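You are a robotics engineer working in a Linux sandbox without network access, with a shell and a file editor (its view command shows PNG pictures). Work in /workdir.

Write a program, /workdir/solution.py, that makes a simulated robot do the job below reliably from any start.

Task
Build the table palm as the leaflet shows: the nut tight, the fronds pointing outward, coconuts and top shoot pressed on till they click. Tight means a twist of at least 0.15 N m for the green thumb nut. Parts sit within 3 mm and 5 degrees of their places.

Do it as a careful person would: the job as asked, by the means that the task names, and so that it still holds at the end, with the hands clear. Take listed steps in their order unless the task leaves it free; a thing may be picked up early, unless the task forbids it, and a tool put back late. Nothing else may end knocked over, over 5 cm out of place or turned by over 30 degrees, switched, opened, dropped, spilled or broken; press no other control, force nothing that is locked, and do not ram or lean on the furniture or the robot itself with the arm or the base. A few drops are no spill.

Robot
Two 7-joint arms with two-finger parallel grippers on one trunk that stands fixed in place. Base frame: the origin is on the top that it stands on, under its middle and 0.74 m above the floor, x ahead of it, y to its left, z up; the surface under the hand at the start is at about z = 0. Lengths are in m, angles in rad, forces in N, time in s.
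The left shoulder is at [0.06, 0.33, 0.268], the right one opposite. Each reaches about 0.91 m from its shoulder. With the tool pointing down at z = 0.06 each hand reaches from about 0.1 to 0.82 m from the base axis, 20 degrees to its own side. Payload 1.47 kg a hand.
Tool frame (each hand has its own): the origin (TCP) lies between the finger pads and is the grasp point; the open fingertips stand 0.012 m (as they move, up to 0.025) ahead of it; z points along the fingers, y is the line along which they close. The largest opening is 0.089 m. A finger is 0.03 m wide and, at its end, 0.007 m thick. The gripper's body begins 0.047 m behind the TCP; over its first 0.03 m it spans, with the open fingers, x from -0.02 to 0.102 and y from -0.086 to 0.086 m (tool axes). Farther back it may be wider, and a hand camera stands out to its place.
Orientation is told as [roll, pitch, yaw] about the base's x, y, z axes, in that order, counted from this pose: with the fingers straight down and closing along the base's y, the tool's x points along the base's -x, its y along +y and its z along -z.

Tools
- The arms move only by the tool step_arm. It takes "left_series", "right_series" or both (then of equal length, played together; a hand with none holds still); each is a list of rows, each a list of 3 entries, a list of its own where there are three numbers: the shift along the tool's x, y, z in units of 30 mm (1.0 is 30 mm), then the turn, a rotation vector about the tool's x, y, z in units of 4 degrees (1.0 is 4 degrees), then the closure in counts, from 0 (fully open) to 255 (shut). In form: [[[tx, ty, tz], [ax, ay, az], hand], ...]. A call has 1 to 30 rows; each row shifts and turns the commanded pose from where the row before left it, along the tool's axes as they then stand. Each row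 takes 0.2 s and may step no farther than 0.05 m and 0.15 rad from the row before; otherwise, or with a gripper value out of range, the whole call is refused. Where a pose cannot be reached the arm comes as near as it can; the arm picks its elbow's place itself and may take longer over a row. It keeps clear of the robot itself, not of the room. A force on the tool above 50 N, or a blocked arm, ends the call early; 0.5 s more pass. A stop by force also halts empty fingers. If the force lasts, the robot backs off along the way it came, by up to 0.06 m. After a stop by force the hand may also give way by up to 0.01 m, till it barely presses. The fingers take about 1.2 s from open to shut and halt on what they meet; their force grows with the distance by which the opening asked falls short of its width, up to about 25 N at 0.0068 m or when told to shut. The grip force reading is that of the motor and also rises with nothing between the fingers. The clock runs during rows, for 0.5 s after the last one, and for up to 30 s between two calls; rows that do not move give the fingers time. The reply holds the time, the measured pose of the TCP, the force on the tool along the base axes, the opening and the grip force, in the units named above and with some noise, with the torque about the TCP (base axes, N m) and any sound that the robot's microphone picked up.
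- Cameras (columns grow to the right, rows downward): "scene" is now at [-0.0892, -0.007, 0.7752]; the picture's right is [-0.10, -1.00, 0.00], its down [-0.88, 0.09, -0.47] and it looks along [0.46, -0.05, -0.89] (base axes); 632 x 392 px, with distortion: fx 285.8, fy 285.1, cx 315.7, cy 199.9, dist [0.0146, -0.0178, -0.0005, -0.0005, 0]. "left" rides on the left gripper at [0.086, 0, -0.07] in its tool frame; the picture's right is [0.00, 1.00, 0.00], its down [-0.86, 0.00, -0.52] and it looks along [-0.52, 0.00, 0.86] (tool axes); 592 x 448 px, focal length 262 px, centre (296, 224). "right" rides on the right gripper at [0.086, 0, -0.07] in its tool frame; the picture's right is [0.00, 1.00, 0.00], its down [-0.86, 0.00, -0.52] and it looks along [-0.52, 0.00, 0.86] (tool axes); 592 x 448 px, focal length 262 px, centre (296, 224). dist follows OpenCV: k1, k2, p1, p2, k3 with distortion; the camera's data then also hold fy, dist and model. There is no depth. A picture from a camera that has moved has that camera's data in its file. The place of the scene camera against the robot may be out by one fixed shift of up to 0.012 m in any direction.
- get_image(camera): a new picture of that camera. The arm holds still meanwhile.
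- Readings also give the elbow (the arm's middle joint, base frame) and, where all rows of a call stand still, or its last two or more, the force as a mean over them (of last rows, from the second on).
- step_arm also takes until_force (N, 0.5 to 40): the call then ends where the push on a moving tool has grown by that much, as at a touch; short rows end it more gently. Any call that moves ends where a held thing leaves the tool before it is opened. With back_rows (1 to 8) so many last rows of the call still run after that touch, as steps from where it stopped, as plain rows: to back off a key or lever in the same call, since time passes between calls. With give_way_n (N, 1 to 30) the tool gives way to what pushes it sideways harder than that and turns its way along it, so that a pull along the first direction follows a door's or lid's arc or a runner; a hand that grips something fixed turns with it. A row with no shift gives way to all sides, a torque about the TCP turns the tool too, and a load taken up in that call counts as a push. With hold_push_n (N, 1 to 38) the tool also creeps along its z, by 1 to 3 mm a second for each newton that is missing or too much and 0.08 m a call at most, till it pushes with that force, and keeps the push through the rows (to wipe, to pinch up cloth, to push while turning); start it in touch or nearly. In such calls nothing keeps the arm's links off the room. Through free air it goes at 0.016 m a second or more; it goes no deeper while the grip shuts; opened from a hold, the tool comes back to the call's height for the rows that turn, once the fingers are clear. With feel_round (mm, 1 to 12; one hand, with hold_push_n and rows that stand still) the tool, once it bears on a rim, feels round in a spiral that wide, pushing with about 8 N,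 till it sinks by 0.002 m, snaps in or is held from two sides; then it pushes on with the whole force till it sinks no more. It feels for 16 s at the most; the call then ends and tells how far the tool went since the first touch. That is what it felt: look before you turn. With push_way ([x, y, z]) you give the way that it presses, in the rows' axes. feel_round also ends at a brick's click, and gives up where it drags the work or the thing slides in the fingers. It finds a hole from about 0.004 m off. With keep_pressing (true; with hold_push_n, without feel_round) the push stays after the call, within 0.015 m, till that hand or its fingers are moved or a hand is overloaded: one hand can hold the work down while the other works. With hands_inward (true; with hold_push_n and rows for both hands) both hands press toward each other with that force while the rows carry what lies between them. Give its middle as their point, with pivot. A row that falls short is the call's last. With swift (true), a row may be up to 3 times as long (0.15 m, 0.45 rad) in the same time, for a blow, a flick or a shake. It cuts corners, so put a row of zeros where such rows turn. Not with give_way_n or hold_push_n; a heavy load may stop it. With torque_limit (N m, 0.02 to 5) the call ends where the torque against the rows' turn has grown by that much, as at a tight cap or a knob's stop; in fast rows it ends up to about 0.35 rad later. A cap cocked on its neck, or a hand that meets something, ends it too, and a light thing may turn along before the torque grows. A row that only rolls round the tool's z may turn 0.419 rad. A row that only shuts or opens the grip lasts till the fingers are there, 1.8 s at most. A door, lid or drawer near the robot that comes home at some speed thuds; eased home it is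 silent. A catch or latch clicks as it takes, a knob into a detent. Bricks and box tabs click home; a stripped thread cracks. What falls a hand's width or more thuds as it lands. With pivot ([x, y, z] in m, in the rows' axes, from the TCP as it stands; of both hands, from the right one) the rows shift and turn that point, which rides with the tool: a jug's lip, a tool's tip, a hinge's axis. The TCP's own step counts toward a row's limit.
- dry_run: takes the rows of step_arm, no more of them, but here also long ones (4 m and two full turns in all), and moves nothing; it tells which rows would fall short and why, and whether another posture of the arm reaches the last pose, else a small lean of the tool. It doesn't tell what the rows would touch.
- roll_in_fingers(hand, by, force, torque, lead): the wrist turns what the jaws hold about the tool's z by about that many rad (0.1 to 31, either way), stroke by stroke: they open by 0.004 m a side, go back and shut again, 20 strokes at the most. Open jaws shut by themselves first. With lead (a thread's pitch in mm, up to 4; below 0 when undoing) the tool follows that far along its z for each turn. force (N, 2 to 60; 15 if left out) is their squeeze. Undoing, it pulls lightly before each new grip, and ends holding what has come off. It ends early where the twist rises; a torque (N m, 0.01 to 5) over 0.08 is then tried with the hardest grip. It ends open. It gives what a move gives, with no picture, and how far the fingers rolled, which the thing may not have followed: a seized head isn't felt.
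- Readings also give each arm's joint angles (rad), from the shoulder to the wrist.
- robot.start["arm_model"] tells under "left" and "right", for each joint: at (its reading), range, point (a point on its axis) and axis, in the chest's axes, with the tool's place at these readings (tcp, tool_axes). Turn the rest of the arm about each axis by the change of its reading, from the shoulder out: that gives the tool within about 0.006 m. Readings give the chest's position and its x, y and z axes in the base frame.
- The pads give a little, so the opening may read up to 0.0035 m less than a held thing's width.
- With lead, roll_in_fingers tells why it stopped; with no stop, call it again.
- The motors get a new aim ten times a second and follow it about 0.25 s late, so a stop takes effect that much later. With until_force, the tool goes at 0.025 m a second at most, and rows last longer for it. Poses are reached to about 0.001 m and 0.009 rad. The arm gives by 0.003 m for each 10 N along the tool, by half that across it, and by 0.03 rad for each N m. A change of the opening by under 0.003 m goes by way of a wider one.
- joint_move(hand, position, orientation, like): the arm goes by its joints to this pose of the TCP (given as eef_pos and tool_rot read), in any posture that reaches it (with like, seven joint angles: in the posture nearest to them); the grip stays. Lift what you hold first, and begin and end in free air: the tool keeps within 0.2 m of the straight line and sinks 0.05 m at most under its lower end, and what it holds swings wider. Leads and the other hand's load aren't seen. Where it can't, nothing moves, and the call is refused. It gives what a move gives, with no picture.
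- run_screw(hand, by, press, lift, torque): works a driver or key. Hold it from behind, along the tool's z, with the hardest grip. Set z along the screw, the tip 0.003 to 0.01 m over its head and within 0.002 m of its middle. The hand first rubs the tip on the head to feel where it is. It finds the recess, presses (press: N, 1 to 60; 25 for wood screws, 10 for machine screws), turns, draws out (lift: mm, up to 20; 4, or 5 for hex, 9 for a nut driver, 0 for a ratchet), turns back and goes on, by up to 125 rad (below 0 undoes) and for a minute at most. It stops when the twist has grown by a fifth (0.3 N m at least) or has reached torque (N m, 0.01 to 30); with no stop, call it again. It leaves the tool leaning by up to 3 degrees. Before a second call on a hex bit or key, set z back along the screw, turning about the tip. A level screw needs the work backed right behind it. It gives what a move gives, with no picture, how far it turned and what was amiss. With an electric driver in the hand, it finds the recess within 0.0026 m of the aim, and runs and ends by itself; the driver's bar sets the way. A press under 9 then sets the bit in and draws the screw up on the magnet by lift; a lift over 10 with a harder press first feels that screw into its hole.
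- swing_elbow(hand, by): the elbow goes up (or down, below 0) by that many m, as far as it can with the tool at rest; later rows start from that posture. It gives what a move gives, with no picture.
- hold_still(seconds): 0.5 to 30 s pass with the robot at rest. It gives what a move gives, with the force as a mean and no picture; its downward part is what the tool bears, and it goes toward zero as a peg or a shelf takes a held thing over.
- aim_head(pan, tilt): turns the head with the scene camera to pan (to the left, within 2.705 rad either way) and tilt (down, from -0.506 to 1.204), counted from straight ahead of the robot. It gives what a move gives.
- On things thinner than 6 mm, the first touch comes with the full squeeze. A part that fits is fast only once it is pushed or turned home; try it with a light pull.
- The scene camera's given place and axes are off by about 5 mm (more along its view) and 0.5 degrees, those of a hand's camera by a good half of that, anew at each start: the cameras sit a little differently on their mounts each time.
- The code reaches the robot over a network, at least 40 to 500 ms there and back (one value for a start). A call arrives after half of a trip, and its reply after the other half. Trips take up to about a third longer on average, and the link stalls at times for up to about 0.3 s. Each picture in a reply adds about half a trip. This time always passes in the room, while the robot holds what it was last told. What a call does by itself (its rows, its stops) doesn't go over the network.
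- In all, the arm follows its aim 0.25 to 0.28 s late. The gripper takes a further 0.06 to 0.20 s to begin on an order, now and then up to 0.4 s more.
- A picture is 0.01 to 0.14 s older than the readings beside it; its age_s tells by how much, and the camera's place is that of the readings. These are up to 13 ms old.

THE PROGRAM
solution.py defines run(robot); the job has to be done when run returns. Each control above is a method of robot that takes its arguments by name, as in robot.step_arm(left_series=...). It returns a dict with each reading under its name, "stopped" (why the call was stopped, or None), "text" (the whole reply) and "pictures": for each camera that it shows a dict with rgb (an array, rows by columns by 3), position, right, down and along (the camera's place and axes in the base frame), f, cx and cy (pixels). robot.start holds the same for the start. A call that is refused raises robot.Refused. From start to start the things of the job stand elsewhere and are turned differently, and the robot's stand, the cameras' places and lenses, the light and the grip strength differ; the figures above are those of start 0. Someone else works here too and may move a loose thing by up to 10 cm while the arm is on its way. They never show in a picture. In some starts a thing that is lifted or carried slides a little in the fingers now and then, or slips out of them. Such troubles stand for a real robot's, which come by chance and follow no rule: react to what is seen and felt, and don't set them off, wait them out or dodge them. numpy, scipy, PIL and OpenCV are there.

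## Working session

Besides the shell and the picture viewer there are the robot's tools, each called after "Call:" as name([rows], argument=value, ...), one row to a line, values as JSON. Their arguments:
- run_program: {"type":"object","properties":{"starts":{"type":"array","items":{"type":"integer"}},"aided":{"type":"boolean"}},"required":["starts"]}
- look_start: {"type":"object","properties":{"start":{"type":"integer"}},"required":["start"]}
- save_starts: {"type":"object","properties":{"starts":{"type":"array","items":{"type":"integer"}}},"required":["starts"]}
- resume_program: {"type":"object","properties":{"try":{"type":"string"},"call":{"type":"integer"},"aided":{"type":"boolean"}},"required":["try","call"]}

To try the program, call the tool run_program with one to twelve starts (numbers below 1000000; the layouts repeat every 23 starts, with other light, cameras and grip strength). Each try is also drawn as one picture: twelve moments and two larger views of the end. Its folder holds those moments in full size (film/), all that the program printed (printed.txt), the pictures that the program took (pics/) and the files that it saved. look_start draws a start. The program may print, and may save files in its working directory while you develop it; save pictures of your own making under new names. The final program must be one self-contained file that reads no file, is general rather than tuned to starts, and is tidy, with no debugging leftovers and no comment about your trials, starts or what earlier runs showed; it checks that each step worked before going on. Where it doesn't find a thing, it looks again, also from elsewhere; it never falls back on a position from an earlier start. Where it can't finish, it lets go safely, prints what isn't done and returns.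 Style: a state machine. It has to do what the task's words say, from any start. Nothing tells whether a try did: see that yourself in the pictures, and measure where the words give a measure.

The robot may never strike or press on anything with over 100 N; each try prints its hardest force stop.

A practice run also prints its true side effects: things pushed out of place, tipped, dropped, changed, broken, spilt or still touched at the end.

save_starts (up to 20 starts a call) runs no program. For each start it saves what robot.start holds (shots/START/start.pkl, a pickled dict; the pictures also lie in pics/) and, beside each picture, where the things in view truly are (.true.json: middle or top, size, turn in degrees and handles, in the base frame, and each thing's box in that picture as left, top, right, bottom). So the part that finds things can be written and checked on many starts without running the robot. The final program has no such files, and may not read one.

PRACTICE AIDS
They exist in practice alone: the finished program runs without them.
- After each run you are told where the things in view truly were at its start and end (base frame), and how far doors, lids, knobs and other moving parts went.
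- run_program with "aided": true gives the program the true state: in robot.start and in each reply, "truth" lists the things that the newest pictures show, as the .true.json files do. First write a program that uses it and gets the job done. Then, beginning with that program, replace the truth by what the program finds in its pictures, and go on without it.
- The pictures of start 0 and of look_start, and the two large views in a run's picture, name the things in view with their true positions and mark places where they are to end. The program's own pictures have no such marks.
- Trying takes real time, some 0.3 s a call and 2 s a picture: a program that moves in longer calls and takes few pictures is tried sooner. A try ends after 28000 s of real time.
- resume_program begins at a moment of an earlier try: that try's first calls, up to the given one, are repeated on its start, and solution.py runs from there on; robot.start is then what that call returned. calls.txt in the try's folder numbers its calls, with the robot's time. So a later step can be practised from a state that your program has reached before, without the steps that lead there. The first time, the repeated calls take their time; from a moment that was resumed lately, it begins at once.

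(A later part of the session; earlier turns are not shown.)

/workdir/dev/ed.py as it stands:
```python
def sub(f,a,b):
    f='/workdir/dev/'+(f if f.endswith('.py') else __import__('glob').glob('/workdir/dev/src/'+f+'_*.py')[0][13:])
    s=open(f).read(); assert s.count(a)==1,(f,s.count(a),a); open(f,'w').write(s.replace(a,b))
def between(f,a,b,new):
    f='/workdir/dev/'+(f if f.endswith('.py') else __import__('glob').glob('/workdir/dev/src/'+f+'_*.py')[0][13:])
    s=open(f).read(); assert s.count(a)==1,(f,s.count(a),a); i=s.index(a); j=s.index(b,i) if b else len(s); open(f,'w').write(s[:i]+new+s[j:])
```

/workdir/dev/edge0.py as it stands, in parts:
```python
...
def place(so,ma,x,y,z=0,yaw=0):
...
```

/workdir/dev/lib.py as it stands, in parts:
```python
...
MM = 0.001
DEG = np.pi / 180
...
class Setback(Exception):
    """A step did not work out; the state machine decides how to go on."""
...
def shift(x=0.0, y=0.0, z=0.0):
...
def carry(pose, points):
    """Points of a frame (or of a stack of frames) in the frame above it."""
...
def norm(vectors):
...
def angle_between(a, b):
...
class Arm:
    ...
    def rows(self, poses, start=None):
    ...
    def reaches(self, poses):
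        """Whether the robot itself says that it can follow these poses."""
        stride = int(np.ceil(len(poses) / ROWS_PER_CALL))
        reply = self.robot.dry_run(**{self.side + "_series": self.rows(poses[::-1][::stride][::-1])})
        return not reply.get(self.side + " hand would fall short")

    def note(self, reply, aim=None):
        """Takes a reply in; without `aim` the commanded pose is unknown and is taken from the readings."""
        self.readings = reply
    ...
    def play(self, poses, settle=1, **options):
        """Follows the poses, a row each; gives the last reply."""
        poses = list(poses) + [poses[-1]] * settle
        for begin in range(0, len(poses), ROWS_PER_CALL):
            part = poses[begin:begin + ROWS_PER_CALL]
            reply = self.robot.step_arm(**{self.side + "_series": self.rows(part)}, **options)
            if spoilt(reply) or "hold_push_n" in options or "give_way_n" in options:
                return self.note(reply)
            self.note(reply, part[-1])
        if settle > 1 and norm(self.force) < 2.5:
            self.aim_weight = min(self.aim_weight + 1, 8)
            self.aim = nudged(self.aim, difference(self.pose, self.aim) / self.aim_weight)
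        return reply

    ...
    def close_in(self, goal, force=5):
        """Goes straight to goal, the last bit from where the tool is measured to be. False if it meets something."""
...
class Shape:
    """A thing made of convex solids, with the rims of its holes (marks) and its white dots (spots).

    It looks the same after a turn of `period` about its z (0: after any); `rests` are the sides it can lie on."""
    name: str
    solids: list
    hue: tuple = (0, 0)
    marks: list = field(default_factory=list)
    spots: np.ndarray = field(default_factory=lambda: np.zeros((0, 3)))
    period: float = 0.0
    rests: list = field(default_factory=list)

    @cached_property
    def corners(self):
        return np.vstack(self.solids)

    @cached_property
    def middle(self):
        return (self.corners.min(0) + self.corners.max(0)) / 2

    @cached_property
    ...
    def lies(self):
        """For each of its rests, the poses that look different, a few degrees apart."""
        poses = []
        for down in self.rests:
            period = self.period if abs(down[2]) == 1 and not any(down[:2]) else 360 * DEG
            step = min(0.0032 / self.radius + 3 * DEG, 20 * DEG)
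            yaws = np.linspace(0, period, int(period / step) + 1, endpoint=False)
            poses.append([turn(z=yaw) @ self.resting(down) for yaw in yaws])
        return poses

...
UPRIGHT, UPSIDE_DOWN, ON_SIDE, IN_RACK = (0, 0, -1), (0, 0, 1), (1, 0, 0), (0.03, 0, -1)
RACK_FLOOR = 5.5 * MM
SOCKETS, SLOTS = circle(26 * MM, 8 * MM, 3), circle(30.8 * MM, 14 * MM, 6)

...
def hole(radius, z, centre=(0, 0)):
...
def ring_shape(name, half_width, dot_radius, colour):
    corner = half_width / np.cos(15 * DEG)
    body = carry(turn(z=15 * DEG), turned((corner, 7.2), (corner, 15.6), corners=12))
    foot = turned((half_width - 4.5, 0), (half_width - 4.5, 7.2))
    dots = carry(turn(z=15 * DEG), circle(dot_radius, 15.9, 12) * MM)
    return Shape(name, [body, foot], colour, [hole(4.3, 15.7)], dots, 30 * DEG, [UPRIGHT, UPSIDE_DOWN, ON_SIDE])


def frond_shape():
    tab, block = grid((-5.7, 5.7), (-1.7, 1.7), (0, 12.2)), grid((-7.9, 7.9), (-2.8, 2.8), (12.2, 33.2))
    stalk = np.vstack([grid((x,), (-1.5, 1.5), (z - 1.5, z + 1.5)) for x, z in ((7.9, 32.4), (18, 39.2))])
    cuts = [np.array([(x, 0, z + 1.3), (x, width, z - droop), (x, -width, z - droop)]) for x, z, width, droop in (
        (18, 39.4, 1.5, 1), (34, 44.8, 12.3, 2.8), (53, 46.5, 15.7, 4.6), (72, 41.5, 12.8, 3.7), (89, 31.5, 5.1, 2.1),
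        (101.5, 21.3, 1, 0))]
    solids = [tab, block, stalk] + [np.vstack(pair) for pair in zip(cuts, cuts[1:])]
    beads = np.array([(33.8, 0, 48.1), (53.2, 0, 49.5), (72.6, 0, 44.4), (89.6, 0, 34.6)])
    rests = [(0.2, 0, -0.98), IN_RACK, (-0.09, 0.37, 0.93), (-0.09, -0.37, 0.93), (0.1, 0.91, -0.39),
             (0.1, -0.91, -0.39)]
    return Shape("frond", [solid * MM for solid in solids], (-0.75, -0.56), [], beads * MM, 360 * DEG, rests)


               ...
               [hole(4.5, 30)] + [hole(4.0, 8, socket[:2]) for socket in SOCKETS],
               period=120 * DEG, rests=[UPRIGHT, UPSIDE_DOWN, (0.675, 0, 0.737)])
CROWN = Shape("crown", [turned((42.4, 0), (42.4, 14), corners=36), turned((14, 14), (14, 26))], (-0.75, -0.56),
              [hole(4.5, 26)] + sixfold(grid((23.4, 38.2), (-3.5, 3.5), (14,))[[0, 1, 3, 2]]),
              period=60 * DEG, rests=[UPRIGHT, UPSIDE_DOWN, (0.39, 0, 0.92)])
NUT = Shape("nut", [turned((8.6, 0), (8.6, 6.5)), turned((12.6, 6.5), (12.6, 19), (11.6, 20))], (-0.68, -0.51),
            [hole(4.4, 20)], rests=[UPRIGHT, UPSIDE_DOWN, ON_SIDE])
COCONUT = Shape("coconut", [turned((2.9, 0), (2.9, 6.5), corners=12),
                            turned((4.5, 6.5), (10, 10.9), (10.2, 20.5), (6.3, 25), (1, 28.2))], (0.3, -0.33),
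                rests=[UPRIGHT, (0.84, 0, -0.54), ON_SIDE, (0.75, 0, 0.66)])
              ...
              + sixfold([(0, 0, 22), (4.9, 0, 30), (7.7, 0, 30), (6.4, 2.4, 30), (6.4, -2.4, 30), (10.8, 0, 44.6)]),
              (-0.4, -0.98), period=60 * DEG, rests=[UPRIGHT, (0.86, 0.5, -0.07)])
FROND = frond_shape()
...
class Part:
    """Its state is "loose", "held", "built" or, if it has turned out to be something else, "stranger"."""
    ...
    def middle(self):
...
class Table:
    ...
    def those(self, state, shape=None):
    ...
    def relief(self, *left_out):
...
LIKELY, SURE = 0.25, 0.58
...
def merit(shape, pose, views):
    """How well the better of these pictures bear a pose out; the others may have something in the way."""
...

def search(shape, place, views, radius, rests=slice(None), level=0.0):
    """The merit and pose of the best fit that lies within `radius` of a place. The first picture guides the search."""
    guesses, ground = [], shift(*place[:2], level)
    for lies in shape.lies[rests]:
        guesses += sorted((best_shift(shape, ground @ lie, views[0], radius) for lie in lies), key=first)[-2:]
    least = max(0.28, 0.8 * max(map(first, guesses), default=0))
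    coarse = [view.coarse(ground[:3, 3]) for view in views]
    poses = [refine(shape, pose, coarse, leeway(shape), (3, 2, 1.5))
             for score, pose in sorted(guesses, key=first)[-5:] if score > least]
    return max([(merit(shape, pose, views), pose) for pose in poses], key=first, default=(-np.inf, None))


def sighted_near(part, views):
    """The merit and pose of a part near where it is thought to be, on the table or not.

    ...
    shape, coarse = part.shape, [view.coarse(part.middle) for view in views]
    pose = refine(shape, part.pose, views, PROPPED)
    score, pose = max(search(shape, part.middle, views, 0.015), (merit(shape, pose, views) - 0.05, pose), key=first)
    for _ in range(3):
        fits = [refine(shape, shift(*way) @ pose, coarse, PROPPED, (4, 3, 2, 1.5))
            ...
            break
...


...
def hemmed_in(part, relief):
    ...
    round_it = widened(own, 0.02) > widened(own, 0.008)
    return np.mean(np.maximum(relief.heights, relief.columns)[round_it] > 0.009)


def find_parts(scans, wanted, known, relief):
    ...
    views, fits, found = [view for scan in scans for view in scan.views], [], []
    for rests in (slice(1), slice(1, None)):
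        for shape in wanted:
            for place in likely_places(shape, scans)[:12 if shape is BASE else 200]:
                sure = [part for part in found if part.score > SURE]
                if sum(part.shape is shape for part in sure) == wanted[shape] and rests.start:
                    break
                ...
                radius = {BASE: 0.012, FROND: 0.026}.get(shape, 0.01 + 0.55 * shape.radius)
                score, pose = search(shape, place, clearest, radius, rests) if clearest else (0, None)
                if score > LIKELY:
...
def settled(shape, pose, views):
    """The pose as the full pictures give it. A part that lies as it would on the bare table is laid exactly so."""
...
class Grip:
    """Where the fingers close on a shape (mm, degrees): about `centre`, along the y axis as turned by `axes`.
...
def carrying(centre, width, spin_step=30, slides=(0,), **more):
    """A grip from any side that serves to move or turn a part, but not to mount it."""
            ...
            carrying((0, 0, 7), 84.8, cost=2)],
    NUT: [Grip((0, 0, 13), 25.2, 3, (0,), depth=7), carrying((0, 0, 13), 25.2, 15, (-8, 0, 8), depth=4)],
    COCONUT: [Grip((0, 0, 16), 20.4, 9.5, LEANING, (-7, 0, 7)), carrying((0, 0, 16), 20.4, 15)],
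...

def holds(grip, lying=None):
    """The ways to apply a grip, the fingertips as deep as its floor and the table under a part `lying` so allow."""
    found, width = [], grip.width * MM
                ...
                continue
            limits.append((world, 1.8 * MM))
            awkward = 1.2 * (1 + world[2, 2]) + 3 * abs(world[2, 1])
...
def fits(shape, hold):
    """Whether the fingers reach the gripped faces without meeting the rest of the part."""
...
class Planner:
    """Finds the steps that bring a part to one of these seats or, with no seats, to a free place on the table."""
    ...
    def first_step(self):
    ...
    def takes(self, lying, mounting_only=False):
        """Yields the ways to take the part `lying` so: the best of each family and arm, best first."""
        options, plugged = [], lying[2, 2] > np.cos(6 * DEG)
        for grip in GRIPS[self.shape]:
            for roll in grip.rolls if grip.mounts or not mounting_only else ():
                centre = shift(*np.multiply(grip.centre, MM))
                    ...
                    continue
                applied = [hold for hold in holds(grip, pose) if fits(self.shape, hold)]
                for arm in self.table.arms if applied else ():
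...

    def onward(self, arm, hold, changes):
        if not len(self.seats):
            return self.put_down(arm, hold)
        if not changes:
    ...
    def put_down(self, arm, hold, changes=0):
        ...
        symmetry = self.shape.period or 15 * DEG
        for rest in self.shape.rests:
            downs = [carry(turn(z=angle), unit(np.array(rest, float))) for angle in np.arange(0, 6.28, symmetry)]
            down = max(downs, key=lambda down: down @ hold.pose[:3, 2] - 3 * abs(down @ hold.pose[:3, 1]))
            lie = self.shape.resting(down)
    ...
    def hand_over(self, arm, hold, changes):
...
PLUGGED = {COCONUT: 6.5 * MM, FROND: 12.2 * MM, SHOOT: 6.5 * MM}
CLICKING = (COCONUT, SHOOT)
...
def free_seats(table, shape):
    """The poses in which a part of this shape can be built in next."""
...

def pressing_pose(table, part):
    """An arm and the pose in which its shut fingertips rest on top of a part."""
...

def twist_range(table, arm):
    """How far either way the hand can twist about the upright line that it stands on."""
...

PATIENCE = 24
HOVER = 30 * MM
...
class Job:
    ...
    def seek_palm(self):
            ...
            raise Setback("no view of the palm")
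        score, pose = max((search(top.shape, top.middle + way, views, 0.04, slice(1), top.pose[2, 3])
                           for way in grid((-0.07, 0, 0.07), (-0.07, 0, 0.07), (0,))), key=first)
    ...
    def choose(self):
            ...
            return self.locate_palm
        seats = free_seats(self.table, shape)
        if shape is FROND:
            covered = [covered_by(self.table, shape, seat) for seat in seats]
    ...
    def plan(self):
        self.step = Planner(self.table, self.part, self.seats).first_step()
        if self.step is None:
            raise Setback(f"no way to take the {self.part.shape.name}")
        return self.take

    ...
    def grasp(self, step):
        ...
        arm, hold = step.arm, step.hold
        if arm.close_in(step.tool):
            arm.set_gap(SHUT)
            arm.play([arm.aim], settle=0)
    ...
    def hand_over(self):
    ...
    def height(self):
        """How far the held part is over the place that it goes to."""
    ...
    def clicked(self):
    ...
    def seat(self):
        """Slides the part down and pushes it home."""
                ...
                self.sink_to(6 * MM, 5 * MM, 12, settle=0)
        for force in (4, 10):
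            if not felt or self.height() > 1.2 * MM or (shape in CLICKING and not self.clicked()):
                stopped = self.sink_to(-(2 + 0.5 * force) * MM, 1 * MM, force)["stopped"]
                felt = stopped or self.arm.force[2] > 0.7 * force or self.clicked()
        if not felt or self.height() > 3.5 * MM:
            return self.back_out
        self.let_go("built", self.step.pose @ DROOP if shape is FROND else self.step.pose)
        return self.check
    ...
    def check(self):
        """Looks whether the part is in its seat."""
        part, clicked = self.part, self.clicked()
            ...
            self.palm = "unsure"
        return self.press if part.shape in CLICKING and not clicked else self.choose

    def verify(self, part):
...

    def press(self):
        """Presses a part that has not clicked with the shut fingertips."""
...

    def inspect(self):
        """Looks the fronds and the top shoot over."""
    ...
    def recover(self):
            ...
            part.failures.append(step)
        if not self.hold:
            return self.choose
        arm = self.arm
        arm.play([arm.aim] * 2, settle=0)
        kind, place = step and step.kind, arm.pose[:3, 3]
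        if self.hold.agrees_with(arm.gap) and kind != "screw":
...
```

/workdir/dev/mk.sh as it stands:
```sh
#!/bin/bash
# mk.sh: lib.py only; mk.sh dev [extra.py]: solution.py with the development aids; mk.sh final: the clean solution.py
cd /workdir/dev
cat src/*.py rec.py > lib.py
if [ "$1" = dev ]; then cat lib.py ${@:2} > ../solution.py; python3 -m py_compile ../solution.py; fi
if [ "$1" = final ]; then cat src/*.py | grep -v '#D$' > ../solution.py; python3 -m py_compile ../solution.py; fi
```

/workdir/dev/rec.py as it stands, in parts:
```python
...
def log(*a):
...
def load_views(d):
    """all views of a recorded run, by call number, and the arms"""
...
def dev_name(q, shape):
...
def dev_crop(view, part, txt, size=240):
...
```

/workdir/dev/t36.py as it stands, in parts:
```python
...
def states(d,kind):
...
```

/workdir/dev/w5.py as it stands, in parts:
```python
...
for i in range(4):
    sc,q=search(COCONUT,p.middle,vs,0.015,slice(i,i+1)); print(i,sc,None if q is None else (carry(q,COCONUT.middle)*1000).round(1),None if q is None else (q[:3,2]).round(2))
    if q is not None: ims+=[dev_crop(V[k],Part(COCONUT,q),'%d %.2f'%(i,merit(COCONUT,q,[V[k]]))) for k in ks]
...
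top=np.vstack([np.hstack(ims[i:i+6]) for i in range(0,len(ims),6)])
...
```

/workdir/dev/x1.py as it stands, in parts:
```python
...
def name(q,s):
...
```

```bash
cd /workdir/dev; cat > x2.py <<'EOF'
from t36 import *
d='/workdir/runs/028_start198'
for n,J,v in states(d,'choose'):
    if n>=750: break
arms,V=load_views(d)
for k in V: V[k].arm=J.arms[V[k].arm.side=='right']
p=min(J.table.parts,key=lambda p:norm(p.middle[:2]-(.335,.385))); print(p.middle.round(3))
FROND.rests+=[(0.185,0.375,-0.91),(0.185,-0.375,-0.91),(0.14,0.707,-0.69),(0.14,-0.707,-0.69)]
FROND.__dict__.pop('lies',None)
ims=[]
for ks in ([556,559],[759,762]):
    ks=[min(V,key=lambda k:abs(k-x)) for x in ks]; vs=[V[k] for k in ks]
    res=[]
    for i in range(len(FROND.rests)):
        t=time.time(); sc,q=search(FROND,p.middle,vs,0.015,slice(i,i+1)); 
        print(ks,i,'%.2f'%sc,None if q is None else ((carry(q,FROND.middle)*1000).round(1),(-q[2,:3]).round(2),'low %.1f'%(1000*carry(q,FROND.corners)[:,2].min())),'%.1fs'%(time.time()-t)); res.append((sc,q))
    sc,q=max(res,key=first)
    ims+=[dev_crop(V[k],Part(FROND,q),'%.2f'%(merit(FROND,q,[V[k]]))) for k in ks]
cv2.imwrite('../v/a.png',cv2.resize(np.hstack(ims),None,fx=2,fy=2))
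EOF
export OMP_NUM_THREADS=1 OPENBLAS_NUM_THREADS=1; timeout 400 python3 x2.py; cat rec.py | sed -n 1,200p
```

```text
[0.338 0.378 0.013]
[556, 559] 0 0.25 (array([338.6, 378.2,  14.3]), array([ 0.2 ,  0.  , -0.98]), 'low -0.9') 0.2s
[556, 559] 1 0.17 (array([351.1, 382. ,  24.6]), array([ 0.05, -0.03, -1.  ]), 'low 2.9') 0.1s
[556, 559] 2 0.16 (array([324.9, 369.3,  23.2]), array([-0.09,  0.36,  0.93]), 'low 0.9') 0.1s
[556, 559] 3 0.10 (array([330.5, 372.4,  24.2]), array([-0.1 , -0.39,  0.91]), 'low 1.5') 0.1s
[556, 559] 4 0.26 (array([337.7, 370.1,   8.8]), array([ 0.07,  0.91, -0.4 ]), 'low 0.4') 0.1s
[556, 559] 5 0.38 (array([327.3, 380.2,   8.2]), array([ 0.09, -0.91, -0.41]), 'low 0.0') 0.1s
[556, 559] 6 0.24 (array([334.5, 379.9,  14.8]), array([ 0.19,  0.39, -0.9 ]), 'low 0.5') 0.1s
[556, 559] 7 0.64 (array([338.6, 377.4,  13.3]), array([ 0.23, -0.44, -0.87]), 'low -2.0') 0.1s
[556, 559] 8 0.18 (array([335.1, 382.7,  12.4]), array([ 0.13,  0.75, -0.65]), 'low 0.8') 0.1s
[556, 559] 9 0.53 (array([336.6, 378.4,  12.3]), array([ 0.16, -0.66, -0.73]), 'low 0.3') 0.1s
[759, 762] 0 0.26 (array([334. , 379.1,  15.6]), array([ 0.21, -0.02, -0.98]), 'low 0.8') 0.1s
[759, 762] 1 0.14 (array([343.2, 378.5,  25.8]), array([ 0.07, -0.01, -1.  ]), 'low 4.9') 0.1s
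[759, 762] 2 0.11 (array([329.6, 365.8,  21.5]), array([-0.11,  0.39,  0.91]), 'low -1.2') 0.1s
[759, 762] 3 0.16 (array([318.2, 380. ,  21.4]), array([-0.03, -0.39,  0.92]), 'low -1.1') 0.1s
[759, 762] 4 0.18 (array([324.1, 385.9,   9.7]), array([ 0.1 ,  0.92, -0.39]), 'low 0.9') 0.1s
[759, 762] 5 0.27 (array([323.6, 384.8,   8. ]), array([ 0.12, -0.94, -0.33]), 'low -2.4') 0.1s
[759, 762] 6 0.24 (array([329.1, 383.8,  16.1]), array([ 0.2 ,  0.34, -0.92]), 'low 1.8') 0.1s
[759, 762] 7 0.75 (array([330.5, 377.5,  13.8]), array([ 0.19, -0.47, -0.86]), 'low 0.0') 0.1s
[759, 762] 8 0.22 (array([325.3, 386. ,  11.6]), array([ 0.18,  0.73, -0.66]), 'low -0.9') 0.1s
[759, 762] 9 0.78 (array([330.4, 377.5,  13.4]), array([ 0.18, -0.56, -0.81]), 'low 0.6') 0.1s

# ---------------------------------------------------------------- development only
import pickle, os, time, traceback
np.set_printoptions(precision=4, suppress=True, linewidth=170)
LOGF = None
def log(*a):
    global LOGF
    if LOGF is None: LOGF = open('log.txt', 'w')
    print(*a, file=LOGF, flush=True)
def extra(r):
    return [l for l in r.get('text', '').split('\n') if l and not l.startswith(('time', 'left_', 'right_', 'chest', 'head', 'left joints allow', 'right joints allow'))]
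class Recorder:
    def __init__(s, robot):
        s._r = robot; s.start = robot.start; s.Refused = robot.Refused; s._f = open('rec.pkl', 'wb'); s.n = 0; s.npic = 0
        pickle.dump(('start', {}, robot.start), s._f)
    def __getattr__(s, name):
        if name.startswith('_'): raise AttributeError(name)
        def call(**k):
            r = getattr(s._r, name)(**k); s.n += 1
            q = dict(r); q.pop('truth', None)
            if q.get('pictures'):
                q['pictures'] = {c: dict(p, rgb=cv2.imencode('.png', p['rgb'])[1]) for c, p in q['pictures'].items()}
            pickle.dump((name, k, q), s._f); s._f.flush()
            if name == 'get_image':
                s.npic += 1; r['pictures'][k['camera']]['tag'] = s.n
            elif name != 'dry_run':
                hs = [h for h in ('left', 'right') if h + '_series' in k or k.get('hand') == h] or ['left', 'right']
                o = {a: b for a, b in k.items() if 'series' not in a and a != 'push_way'}
                log('  #%d %.1f %s' % (s.n, r['time'], name), o or '', *['%s n%d %s F%s M%s g%.4f/%.0f' % (h[0], len(k.get(h + '_series', [])), r[h + '_eef_pos'], r[h + '_ft_force'], r[h + '_moment'], r[h + '_finger_gap'], r[h + '_gripper_force']) for h in hs], (r['stopped'] or '')[:70], [x[:230] for x in extra(r) if not x.startswith('stopped in')] or '')
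            return r
        return call
def read_rec(d):
    out = []
    with open(d + '/rec.pkl', 'rb') as f:
        while True:
            try: out.append(pickle.load(f))
            except Exception: return out
def unpack(r, n=None):
    r = dict(r)
    if r.get('pictures'): r['pictures'] = {c: dict(p, tag=n, rgb=cv2.imdecode(p['rgb'], 1) if p['rgb'].ndim < 3 else p['rgb']) for c, p in r['pictures'].items()}
    return r
class EndOfRecord(BaseException): pass
class Replay:
    class Refused(Exception): pass
    def __init__(s, d):
        s._c = read_rec(d); s.start = s._c[0][2]; s.n = 0
    def __getattr__(s, name):
        if name.startswith('_'): raise AttributeError(name)
        def call(**k):
            s.n += 1
            if s.n >= len(s._c) or s._c[s.n][0] != name: raise EndOfRecord((s.n, name))
            return unpack(s._c[s.n][2], s.n)
        return call
def load_views(d):
    """all views of a recorded run, by call number, and the arms"""
    rb = Replay(d); arms = {h: Arm(rb, h) for h in ('left', 'right')}; V = {}
    for n, (name, k, r) in enumerate(rb._c):
        if 'left_eef_pos' in r:
            for a in arms.values(): a.readings = r
        if name == 'get_image':
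            c = k['camera']
            if c in arms:
                V[n] = View(unpack(r, n)['pictures'][c], arms[c]); V[n].readings = arms[c].readings
    return arms, V

import copyreg, sys, types
if __name__ not in sys.modules or sys.modules[__name__].__dict__ is not globals():
    class _M(types.ModuleType):
        def __getattr__(s, n):
            if n in _G: return _G[n]
            raise AttributeError(n)
    _G = globals(); _MOD = _M(__name__)
else: _MOD = sys.modules[__name__]
DEV_LIMIT = 99
DEV_IMS = []
def _shape(name): return [k for k in KIT if k.name == name][0]
copyreg.pickle(Shape, lambda s: (_shape, (s.name,)))
def _view(d):
    v = object.__new__(View); v.__dict__.update(d); v.rgb = cv2.imdecode(v.rgb, 1); v.liked = (None, None); return v
def _pack(v):
    if 'png' not in v.__dict__: v.png = cv2.imencode('.png', v.rgb)[1]
    return _view, ({**{k: v.__dict__[k] for k in ('arm', 'gap', 'size', 'focal', 'centre', 'told', 'tool')}, 'rgb': v.png},)
copyreg.pickle(View, _pack)
def _grip(name, i): return GRIPS[_shape(name)][i]
copyreg.pickle(Grip, lambda g: (_grip, [(s.name, i) for s in GRIPS for i, x in enumerate(GRIPS[s]) if x is g][0]))
class _P(pickle.Pickler):
    def persistent_id(s, o):
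        if isinstance(o, Recorder): return 'robot'
        if isinstance(o, Arm): return o.side
DEV_LOCKS = []
def dev_lock():
    import fcntl
    f = open('/tmp/palm_lock%d' % (os.getpid() % 2), 'w'); fcntl.flock(f, fcntl.LOCK_EX); DEV_LOCKS.append(f)
def dev_state(job, state):
    import ctypes, gc
    if DEV_LOCKS: gc.collect()
    ctypes.CDLL('libc.so.6').malloc_trim(0)
    while DEV_LOCKS: DEV_LOCKS.pop().close()
    sys.modules[__name__] = _MOD
    if state.__name__ in DEV_CK:
        with open('ck%d.pkl' % job.robot.n, 'wb') as f:
            _P(f).dump((state.__name__, {**job.__dict__, **({'views': []} if state.__name__ != 'take' else {})}, [{k: v for k, v in a.__dict__.items() if k != 'readings'} for a in job.arms]))
DEV_CK = ('choose', 'proceed', 'screw', 'enter', 'lift')
def dev_trouble(job, e):
    log('!! TROUBLE', repr(e))
    if not isinstance(e, (Setback, job.robot.Refused)):
        log(traceback.format_exc()); job.bugs = getattr(job, 'bugs', 0) + 1
        if job.bugs > 1: job.fruitless = 99
def dev_name(q, shape):
    return '%s:%s %.1f %s%d/%d' % (q.kind, q.arm.side[0], q.cost, 'abcdef'[GRIPS[shape].index(q.hold.grip)], *q.hold.family[2:4]) + (' > ' + dev_name(q.then, shape) if q.then else '')
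def dev_step(job):
    q = job.step
    log('step', dev_name(q, job.part.shape), 'open %.0f' % (q.hold.opening * 1000), 'at', (q.pose[:3, 3] * 1000).round(), 'tool', (np.array(tool_angles(q.tool)) / DEG).round(), 'out', q.way_out)
def dev_target_old(job, view):
    s = job.part.shape; T = job.table
    target = T.those('built', {COCONUT: COLLAR, FROND: CROWN, SHOOT: NUT}.get(s, BASE))[0]
    v = view.without(job.part.solids); seen = refine(target.shape, target.pose, [v], ON_TABLE)
    log('target %.2f' % merit(target.shape, target.pose, [v]), (difference(seen, target.pose) * np.repeat([1000, 1 / DEG], 3)).round(1))
def dev_load(job, path):
    class U(pickle.Unpickler):
        def persistent_load(s, k): return job.robot if k == 'robot' else job.arms[k == 'right']
        def find_class(s, m, n): return globals()[n] if n in globals() and not m.startswith(('numpy', 'builtins', 'collections')) else super().find_class(m, n)
    name, d, arms = U(open(path, 'rb')).load()
    for a, x in zip(job.arms, arms): a.__dict__.update(x)
    d.pop('arms'); job.__dict__.update(d); job.table.arms = job.arms; return getattr(job, name)
def dev_restore(job):
    if job.robot.start['time'] > 1:
        path = open('/workdir/dev/resume.txt').read().split()[0]; job.robot.n = int(path.split('ck')[-1][:-4])
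        return dev_load(job, path)
def dev_crop(view, part, txt, size=240):
    p = part.shape.outline(view, part.pose, 2.5)[0]; u = view.project(carry(part.pose, np.vstack([p, part.shape.seen_spots(view, part.pose)])))
    w = np.clip(view.project(carry(part.pose, part.shape.corners)), 0, view.size); ctr = (w.min(0) + w.max(0)) / 2; r = np.ptp(w, axis=0).max() * .6 + 8; k = size / 2 / r
    M = np.array([[k, 0, size / 2 - k * ctr[0]], [0, k, size / 2 - k * ctr[1]]]); im = cv2.warpAffine((255 * (view.rgb[..., ::-1] / 255.) ** .7).astype(np.uint8), M, (size, size), flags=cv2.INTER_CUBIC)
    for q in np.clip(u @ M[:, :2].T + M[:, 2], -1e4, 1e4): cv2.circle(im, (int(q[0] * 16), int(q[1] * 16)), 8, (0, 0, 255), -1, cv2.LINE_AA, 4)
    cv2.putText(im, txt, (3, 12), 0, .42, (0, 255, 255), 1); return im
def dev_show(txt, views, part):
    os.makedirs('show', exist_ok=True)
    for i, v in enumerate(views):
        n = v.arm.robot.n; cv2.imwrite('show/%04d_%03d.png' % (n, len(DEV_IMS)), dev_crop(v, part, '%d %s' % (n, txt))); DEV_IMS.append(0)
```

```bash
cd /workdir/runs; for d in 02[3-8]_*; do [ -f $d/log.txt ] || continue; awk -v d=$d '/^== /{st=$2" "$3" "$4} /^  #/{last=$0} /TROUBLE.*(left the fingers|swung|stopped on the way|did not come up)/{print d, st, substr($0,20,45), substr(last,1,200)}' $d/log.txt; done | sed 's/F\[[^]]*\] M\[[^]]*\]//; s/step_arm//; s/  */ /g' | cut -c1-230
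```

```text
025_start140 take frond call 'the part did not come up') #648 1145.5 l n5 [0.7381, 0.2773, 0.0796] g0.0000/17 
025_start140 take frond call 'the part did not come up') #773 1372.9 l n5 [0.2631, 0.0681, 0.0814] g0.0001/16 
025_start140 bring frond call 'stopped on the way') #828 1465.9 r n30 [0.3477, -0.0243, 0.2587] g0.0001/17 stopped in row 30 (right hand): the held thing left the tool; the comm ['heard: thud']
025_start144 take frond call 'the part did not come up') #550 1164.7 r n5 [0.3812, 0.2221, 0.0939] g0.0000/23 stopped in row 5 (right hand): the held thing left the tool; the comma 
025_start148 take medium ring 'the part did not come up') #197 334.1 r n5 [0.0853, 0.1165, 0.0716] g0.0001/9 
025_start150 take crown call 'the part did not come up') #400 724.7 r n5 [0.1764, -0.4179, 0.0871] g0.0078/1 
025_start150 put_down frond call 'stopped on the way') #663 1194.1 l n16 [0.3516, -0.2602, 0.0881] g0.0000/23 stopped in row 15 (left hand): the held thing left the tool; the comma 
025_start151 take large ring 'the part did not come up') #89 141.7 l n5 [0.1287, -0.0146, 0.0682] g0.0000/20 stopped in row 5 (left hand): the held thing left the tool; the comman 
027_start177 bring crown call 'stopped on the way') #412 684.0 l n21 [0.3245, -0.0831, 0.2066] g0.0000/18 stopped in row 15 (left hand): the held thing left the tool; the comma 
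027_start183 lift frond call 'the part did not come up') #611 1054.2 l n6 [0.3791, 0.1041, 0.0937] g0.0000/22 stopped in row 6 (left hand): the held thing left the tool; the comman 
028_start190 lift frond call 'the part did not come up') #555 981.1 r n6 [0.3819, 0.2229, 0.0952] g0.0000/7 
028_start190 bring frond call 'stopped on the way') #784 1412.4 l n30 [0.2854, -0.1186, 0.0957] g0.0001/23 stopped in row 9 (left hand): the held thing left the tool; the comman 
028_start191 lift coconut call 'the part did not come up') #354 595.4 l n6 [0.2535, -0.2391, 0.0753] g0.0052/1 
028_start193 bring small ring 'stopped on the way') #284 467.3 l n16 [0.281, -0.0656, 0.2289] g0.0000/22 stopped in row 13 (left hand): the held thing left the tool; the comma 
028_start193 lift coconut call 'the part did not come up') #441 725.7 r n6 [0.5762, -0.3096, 0.0768] g0.0045/2 
028_start198 bring frond call 'stopped on the way') #585 961.6 l n16 [0.4102, 0.2658, 0.222] g0.0001/22 stopped in row 8 (left hand): the held thing left the tool; the comman 
028_start205 bring collar call 'the part has swung in the fingers') #314 553.4 r n23 [0.2667, 0.217, 0.2562] g0.0220/28 
028_start205 put_down nut call 'the part has left the fingers') #620 1044.8 l n10 [0.1639, -0.0361, 0.0567] g0.0043/1 
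028_start206 bring large ring 'stopped on the way') #92 169.6 r n25 [0.548, -0.2914, 0.2204] g0.0001/23 stopped in row 8 (right hand): the held thing left the tool; the comma ['heard: thud']
```

```bash
cd /workdir/dev; cat > e29.py <<'EOF'
from ed import *
# leaning poses
sub('e','''    It looks the same after a turn of `period` about its z (0: after any); `rests` are the sides it can lie on."""''',
'''    It looks the same after a turn of `period` about its z (0: after any). `rests` are the sides it can lie on,
    `leans` those that point down while it leans on something."""''')
sub('e','''    rests: list = field(default_factory=list)
''','''    rests: list = field(default_factory=list)
    leans: list = field(default_factory=list)
''')
sub('e','''For each of its rests, the poses''','''For each of its rests and leans, the poses''')
sub('e','''for down in self.rests:''','''for down in self.rests + self.leans:''')
sub('f','''RACK_FLOOR = 5.5 * MM
''','''ASLANT = [(np.sin(angle * DEG), 0, -np.cos(angle * DEG)) for angle in (20, 40, 60, 120, 140, 160)]
RACK_FLOOR = 5.5 * MM
''')
sub('f','''    return Shape(name, [body, foot], colour, [hole(4.3, 15.7)], dots, 30 * DEG, [UPRIGHT, UPSIDE_DOWN, ON_SIDE])''',
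'''    return Shape(name, [body, foot], colour, [hole(4.3, 15.7)], dots, 30 * DEG, [UPRIGHT, UPSIDE_DOWN, ON_SIDE], ASLANT)''')
sub('f','''    return Shape("frond", [solid * MM for solid in solids], (-0.75, -0.56), [], beads * MM, 360 * DEG, rests)''',
'''    leans = [(0.055 + 0.145 * np.cos(roll), np.sin(roll), -np.cos(roll))
             for roll in np.array([-135, -112, -90, -45, -22, 22, 45, 90, 112, 135, 180]) * DEG]
    leans += [(pitch, 0, -1) for pitch in (-0.25, 0.55)]
    return Shape("frond", [solid * MM for solid in solids], (-0.75, -0.56), [], beads * MM, 360 * DEG, rests, leans)''')
sub('f','''rests=[UPRIGHT, UPSIDE_DOWN, (0.675, 0, 0.737)])''','''rests=[UPRIGHT, UPSIDE_DOWN, (0.675, 0, 0.737)], leans=ASLANT)''')
sub('f','''rests=[UPRIGHT, UPSIDE_DOWN, (0.39, 0, 0.92)])''','''rests=[UPRIGHT, UPSIDE_DOWN, (0.39, 0, 0.92)], leans=ASLANT)''')
sub('f','''rests=[UPRIGHT, UPSIDE_DOWN, ON_SIDE])
COCONUT''','''rests=[UPRIGHT, UPSIDE_DOWN, ON_SIDE], leans=ASLANT)
COCONUT''')
sub('f','''rests=[UPRIGHT, (0.86, 0.5, -0.07)])''','''rests=[UPRIGHT, (0.86, 0.5, -0.07), UPSIDE_DOWN], leans=ASLANT)''')
sub('i','''def search(shape, place, views, radius, rests=slice(None), level=0.0):
    """The merit and pose of the best fit that lies within `radius` of a place. The first picture guides the search."""
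    guesses, ground = [], shift(*place[:2], level)
    for lies in shape.lies[rests]:
''','''def search(shape, place, views, radius, sides, level=0.0):
    """The merit and pose of the best fit that lies on one of these sides within `radius` of a place.

    The first picture guides the search."""
    guesses, ground = [], shift(*place[:2], level)
    for lies in (shape.lies[side] for side in sides):
''')
sub('i','''    score, pose = max(search(shape, part.middle, views, 0.015), (merit(shape, pose, views) - 0.05, pose), key=first)
''','''    fits = [(merit(shape, pose, views) - 0.05, pose)]
    for side in range(len(shape.lies)):
        score, pose = search(shape, part.middle, views, 0.015, [side])
        fits.append((score - 0.03 * (side > 0) - 0.06 * (side >= len(shape.rests)), pose))
    score, pose = max(fits, key=first)
    score = merit(shape, pose, views)
''')
sub('i','''    for rests in (slice(1), slice(1, None)):
        for shape in wanted:
''','''    for upright in (True, False):
        for shape in wanted:
            sides = [0] if upright else range(1, len(shape.rests))
''')
sub('i','''== wanted[shape] and rests.start:''','''== wanted[shape] and not upright:''')
sub('i','''search(shape, place, clearest, radius, rests)''','''search(shape, place, clearest, radius, sides)''')
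sub('m','''views, 0.04, slice(1), top.pose[2, 3])''','''views, 0.04, [0], top.pose[2, 3])''')
sub('i','''    return np.mean(np.maximum(relief.heights, relief.columns)[round_it] > 0.009)''',
'''    return np.mean(np.maximum(relief.heights, relief.columns)[round_it] > 0.009) if round_it.any() else 1.0''')
# dry run refused
sub('b','''        reply = self.robot.dry_run(**{self.side + "_series": self.rows(poses[::-1][::stride][::-1])})
''','''        try:
            reply = self.robot.dry_run(**{self.side + "_series": self.rows(poses[::-1][::stride][::-1])})
        except self.robot.Refused:
            return False
''')
# nut on its side
sub('j','''    NUT: [Grip((0, 0, 13), 25.2, 3, (0,), depth=7), carrying((0, 0, 13), 25.2, 15, (-8, 0, 8), depth=4)],''',
'''    NUT: [Grip((0, 0, 13), 25.2, 3, (0,), depth=7), carrying((0, 0, 13), 25.2, 15, (-8, 0, 8), depth=4),
          Grip((0, 0, 16), 25.2, 1.8, (-60, 60), (-2, 2), depth=4, mounts=False)],''')
# rack floor
sub('j','''def holds(grip, lying=None):
    """The ways to apply a grip, the fingertips as deep as its floor and the table under a part `lying` so allow."""''',
'''def holds(grip, lying=None, level=0.0):
    """The ways to apply a grip, the fingertips as deep as its floor and the `level` round a part `lying` so allow."""''')
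sub('j','''limits.append((world, 1.8 * MM))''','''limits.append((world, level + 1.8 * MM))''')
sub('j','''        options, plugged = [], lying[2, 2] > np.cos(6 * DEG)
''','''        options, plugged = [], lying[2, 2] > np.cos(6 * DEG)
        level = lying[2, 3] + PLUGGED[FROND] if plugged and self.shape is FROND else 0.0
''')
sub('j','''holds(grip, pose) if fits''','''holds(grip, pose, level) if fits''')
sub('j','''        for rest in self.shape.rests:
''','''        for rest in self.shape.rests:
            if DEV_SCR and rest is not DEV_SCR[1]: continue  #D
''')
sub('j','''    def onward(self, arm, hold, changes):
''','''    def onward(self, arm, hold, changes):
        if DEV_SCR and changes == 2: return self.hand_over(arm, hold, 2)  #D
''')
# no pressing
between('l','def pressing_pose','def twist_range','')
between('m','    def press(self):','    def inspect(self):','')
sub('m','''        return self.press if part.shape in CLICKING and not clicked else self.choose
''','''        if part.shape in CLICKING and not clicked:
            part.state = "loose"
        return self.choose
''')
sub('m','''        """Looks whether the part is in its seat."""''','''        """Looks whether the part is in its seat. One that should have clicked and didn't is to be set in anew."""''')
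sub('m','''        for force in (4, 10):
            if not felt''','''        for force in (4, 10, 20) if shape in CLICKING else (4, 10):
            if not felt''')
sub('m','''        if not felt or self.height() > 3.5 * MM:
            return self.back_out
''','''        if shape in CLICKING and not self.clicked():
            self.hold.failures += 1
            return self.back_out
        if not felt or self.height() > 3.5 * MM:
            return self.back_out
''')
sub('m','''        if arm.close_in(step.tool):
''','''        if arm.close_in(step.tool) or norm((arm.pose - step.tool)[:3, 3]) < 2 * MM:
''')
sub('m','PATIENCE = 24','PATIENCE = 30')
# doubtful finds
sub('m','''        if self.step is None:
            raise Setback(f"no way to take''','''        if self.step is None:
            self.part.state = "loose" if self.part.score > SURE else "stranger"
            raise Setback(f"no way to take''')
sub('m','''        if not self.hold:
            return self.choose
''','''        if not self.hold:
            if step and part.state == "loose" and len(part.failures) > 4 and part.score < SURE:
                part.state = "stranger"
            return self.choose
''')
sub('m','''        seats = free_seats(self.table, shape)
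        if shape is FROND:''','''        if dev_scramble(self, shape, loose): return self.locate  #D
        seats = free_seats(self.table, shape)
        if shape is FROND:''')
EOF
python3 e29.py
cat >> rec.py <<'EOF'
DEV_SCR = []
DEV_SCRAMBLE = ()
def dev_scramble(job, shape, loose):
    """practice only: set a part down gently on another side, then forget where it is"""
    done = job.__dict__.setdefault('scrambled', set())
    if shape.name not in DEV_SCRAMBLE or shape.name in done: return False
    done.add(shape.name)
    import fcntl
    with open('/tmp/scr_' + shape.name.split()[-1], 'a+') as f:
        fcntl.flock(f, fcntl.LOCK_EX); f.write('x'); k = f.tell()
    rests = [r for r in shape.rests[1:] if r is not IN_RACK]
    for i in range(len(rests)):
        rest = rests[(k + i) % len(rests)]
        for part in loose[:2]:
            DEV_SCR[:] = [part, rest]
            step = Planner(job.table, part).first_step()
            log('SCRAMBLE', shape.name, rest, step and dev_name(step, shape))
            if step: job.part, job.seats, job.step = part, [], step; return True
    DEV_SCR.clear(); return False
def dev_unscramble(job, state):
    if DEV_SCR and (state.__name__ == 'choose' or job.hold and job.hold.failures > 1):
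        part = DEV_SCR[0]; DEV_SCR.clear()
        if part in job.table.those('loose'):
            a = np.random.default_rng(job.robot.n).uniform(0, 6.28); log('SCRAMBLED to', part.middle, part.pose[2, :3])
            job.table.parts.remove(part); job.clues.append(part.middle + 0.1 * np.array([np.cos(a), np.sin(a), 0])); job.fruitless = 0
EOF
sed -i "s/^    sys.modules\[__name__\] = _MOD$/    sys.modules[__name__] = _MOD; dev_unscramble(job, state)/" rec.py
./mk.sh; grep -n "dev_unscramble" rec.py
sed -i 's/search(COCONUT,p.middle,vs,0.015,slice(i,i+1))/search(COCONUT,p.middle,vs,0.015,[i])/' w5.py
cat > x3.py <<'EOF'
from t36 import *
# replays every locate of some runs with the new sighted_near, and compares with the pose that the run went on with
import re
for d in sorted(glob.glob('/workdir/runs/%s*'%sys.argv[1])):
    arms,V=load_views(d); L=open(d+'/log.txt').read()
    loc=[(int(a),int(b)) for a,b in re.findall(r'== locate [a-z ]*call (\d+)(?:(?!\n== ).|\n(?!== ))*\n== plan [a-z ]*call (\d+)',L)]
    S=list(states(d,'lift')); o=[]
    for n,J,v in S:
        a,b=max([x for x in loc if x[1]<n],key=lambda x:x[1]); vs=[V[k] for k in V if a<k<=b]
        for w in vs: w.arm=J.arms[w.arm.side=='right']
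        s=J.part.shape; true=J.step.pose; p=Part(s,true)
        t=time.time(); sc,q=sighted_near(p,vs); q=settled(s,q,vs)
        ang=angle_between(q[2,:3],true[2,:3])/DEG if s is FROND else angle_between(q[:3,2],true[:3,2])/DEG; dist=norm(carry(q,s.middle)-p.middle)*1000
        o.append('%s %.2f %.0fs%s'%(s.name[:3],sc,time.time()-t,' **%d:%.0fdeg %.0fmm'%(n,ang,dist) if ang>8 or dist>3 else ''))
    print(d[-3:],' | '.join(o),flush=True)
EOF
export OMP_NUM_THREADS=1 OPENBLAS_NUM_THREADS=1
(timeout 500 python3 x3.py '028_start19[0138]' > /tmp/x3.txt 2>&1 &) ; timeout 500 python3 x1.py 028_start205 nut,top; sleep 20; cat /tmp/x3.txt
```

```text
99:    sys.modules[__name__] = _MOD; dev_unscramble(job, state)
160:def dev_unscramble(job, state):
palm [0.2698 0.2199]
nut (0, 0, 1) [ 0.16 -0.03] tr1>hl1>pl1>tr0>mr0 5 (7s) | tr1>hl1>pl1>tr0>mr0 5 (7s) | tr1>hl1>pl1>tr0>mr0 5 (7s) | tr1>hl1>pl1>tr0>mr0 5 (8s)
nut (0, 0, 1) [ 0.19 -0.02] tl1>hr1>pr1>tr0>mr0 5 (7s) | tr1>hl1>pl1>tr0>mr0 5 (7s) | tl1>hr1>pr1>tr0>mr0 5 (7s) | tr1>hl1>pl1>tr0>mr0 5 (7s)
nut (1, 0, 0) [ 0.16 -0.03] tl2>pl2>tr0>mr0 4 (3s) | tr2>pr2>tr0>mr0 5 (3s) | tr1>pr1>tl2>pl2>tr0>mr0 5 (5s) | tl2>pl2>tr0>mr0 4 (3s)
nut (1, 0, 0) [ 0.19 -0.02] tl2>pl2>tr0>mr0 4 (3s) | tr2>pr2>tr0>mr0 4 (3s) | tr1>pr1>tl2>pl2>tr0>mr0 5 (5s) | tl2>pl2>tr0>mr0 4 (3s)
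top shoot (0.86, 0.5, -0.07) [ 0.22 -0.05] tl1>hr0>mr0 3 (3s) | tl1>hr0>mr0 3 (3s) | tl1>hr0>mr0 4 (3s) | tl1>hr0>mr0 4 (3s)
top shoot (0.86, 0.5, -0.07) [ 0.19 -0.02] tl1>hr0>mr0 3 (3s) | tl1>hr0>mr0 3 (3s) | tl1>hr0>mr0 4 (3s) | tl1>hr0>mr0 4 (3s)
top shoot (0, 0, 1) [ 0.22 -0.05] tl1>hr0>mr0 5 (3s) | tl1>hr0>mr0 5 (3s) | tl1>hr0>mr0 4 (3s) | tl1>hr0>mr0 5 (3s)
top shoot (0, 0, 1) [ 0.19 -0.02] tl1>hr0>mr0 5 (3s) | tl1>hr0>mr0 5 (3s) | tl1>hr0>mr0 5 (3s) | tl1>hr0>mr0 5 (3s)
190 lar 0.99 1s | lar 0.76 1s | med 0.99 1s | med 0.74 1s | sma 1.12 1s | sma 0.99 1s | col 0.81 1s | coc 0.57 0s | coc 0.56 0s | coc 0.60 0s | cro 0.68 1s | nut 0.77 0s | fro 0.65 2s | fro 0.63 2s | fro 0.59 2s | fro 0.68 2s | fro 0.72 2s | fro 0.64 2s | fro 0.69 2s | fro 0.57 2s | fro 0.56 2s | fro 0.74 2s | fro 0.65 2s | top 0.44 1s
191 lar 0.97 1s | lar 1.04 1s | med 1.02 1s | med 1.15 1s | sma 1.12 1s | sma 0.99 1s | col 0.80 1s | coc 0.57 0s | coc 0.62 0s | coc 0.53 0s
193 lar 0.94 1s | lar 1.00 1s | med 1.05 1s | med 0.81 1s | sma 1.09 1s | sma 1.00 1s | sma 1.02 1s | sma 1.00 1s | col 0.67 1s | coc 0.60 0s | coc 0.54 0s | coc 0.43 0s | coc 0.41 0s **515:56deg 2mm | coc 0.34 0s | coc 0.40 0s | coc 0.38 0s | coc 0.37 0s | coc 0.39 0s | coc 0.39 0s | coc 0.54 0s | coc 0.35 0s
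198 lar 0.98 1s | lar 1.04 1s | med 1.14 1s | med 1.04 1s | sma 1.11 1s | sma 1.05 1s | col 0.81 1s | coc 0.62 0s | coc 0.57 0s | coc 0.53 0s | cro 0.68 1s | nut 0.81 0s | fro 0.67 2s | fro 0.64 2s **613:20deg 7mm | fro 0.71 2s | fro 0.80 2s | fro 0.63 2s | fro 0.55 2s
```

```bash
cd /workdir/dev; cat > scr.py <<'EOF'
DEV_LIMIT = 12
DEV_SCRAMBLE = ('large ring', 'small ring', 'collar', 'coconut', 'crown', 'nut')
EOF
rm -f /tmp/scr_*; ./mk.sh dev scr.py; cp -r src src_029; df -h /workdir | tail -1; du -sh ../runs
```

```text
/dev/vda        252G   21G   61G  25% /
19G	../runs
```

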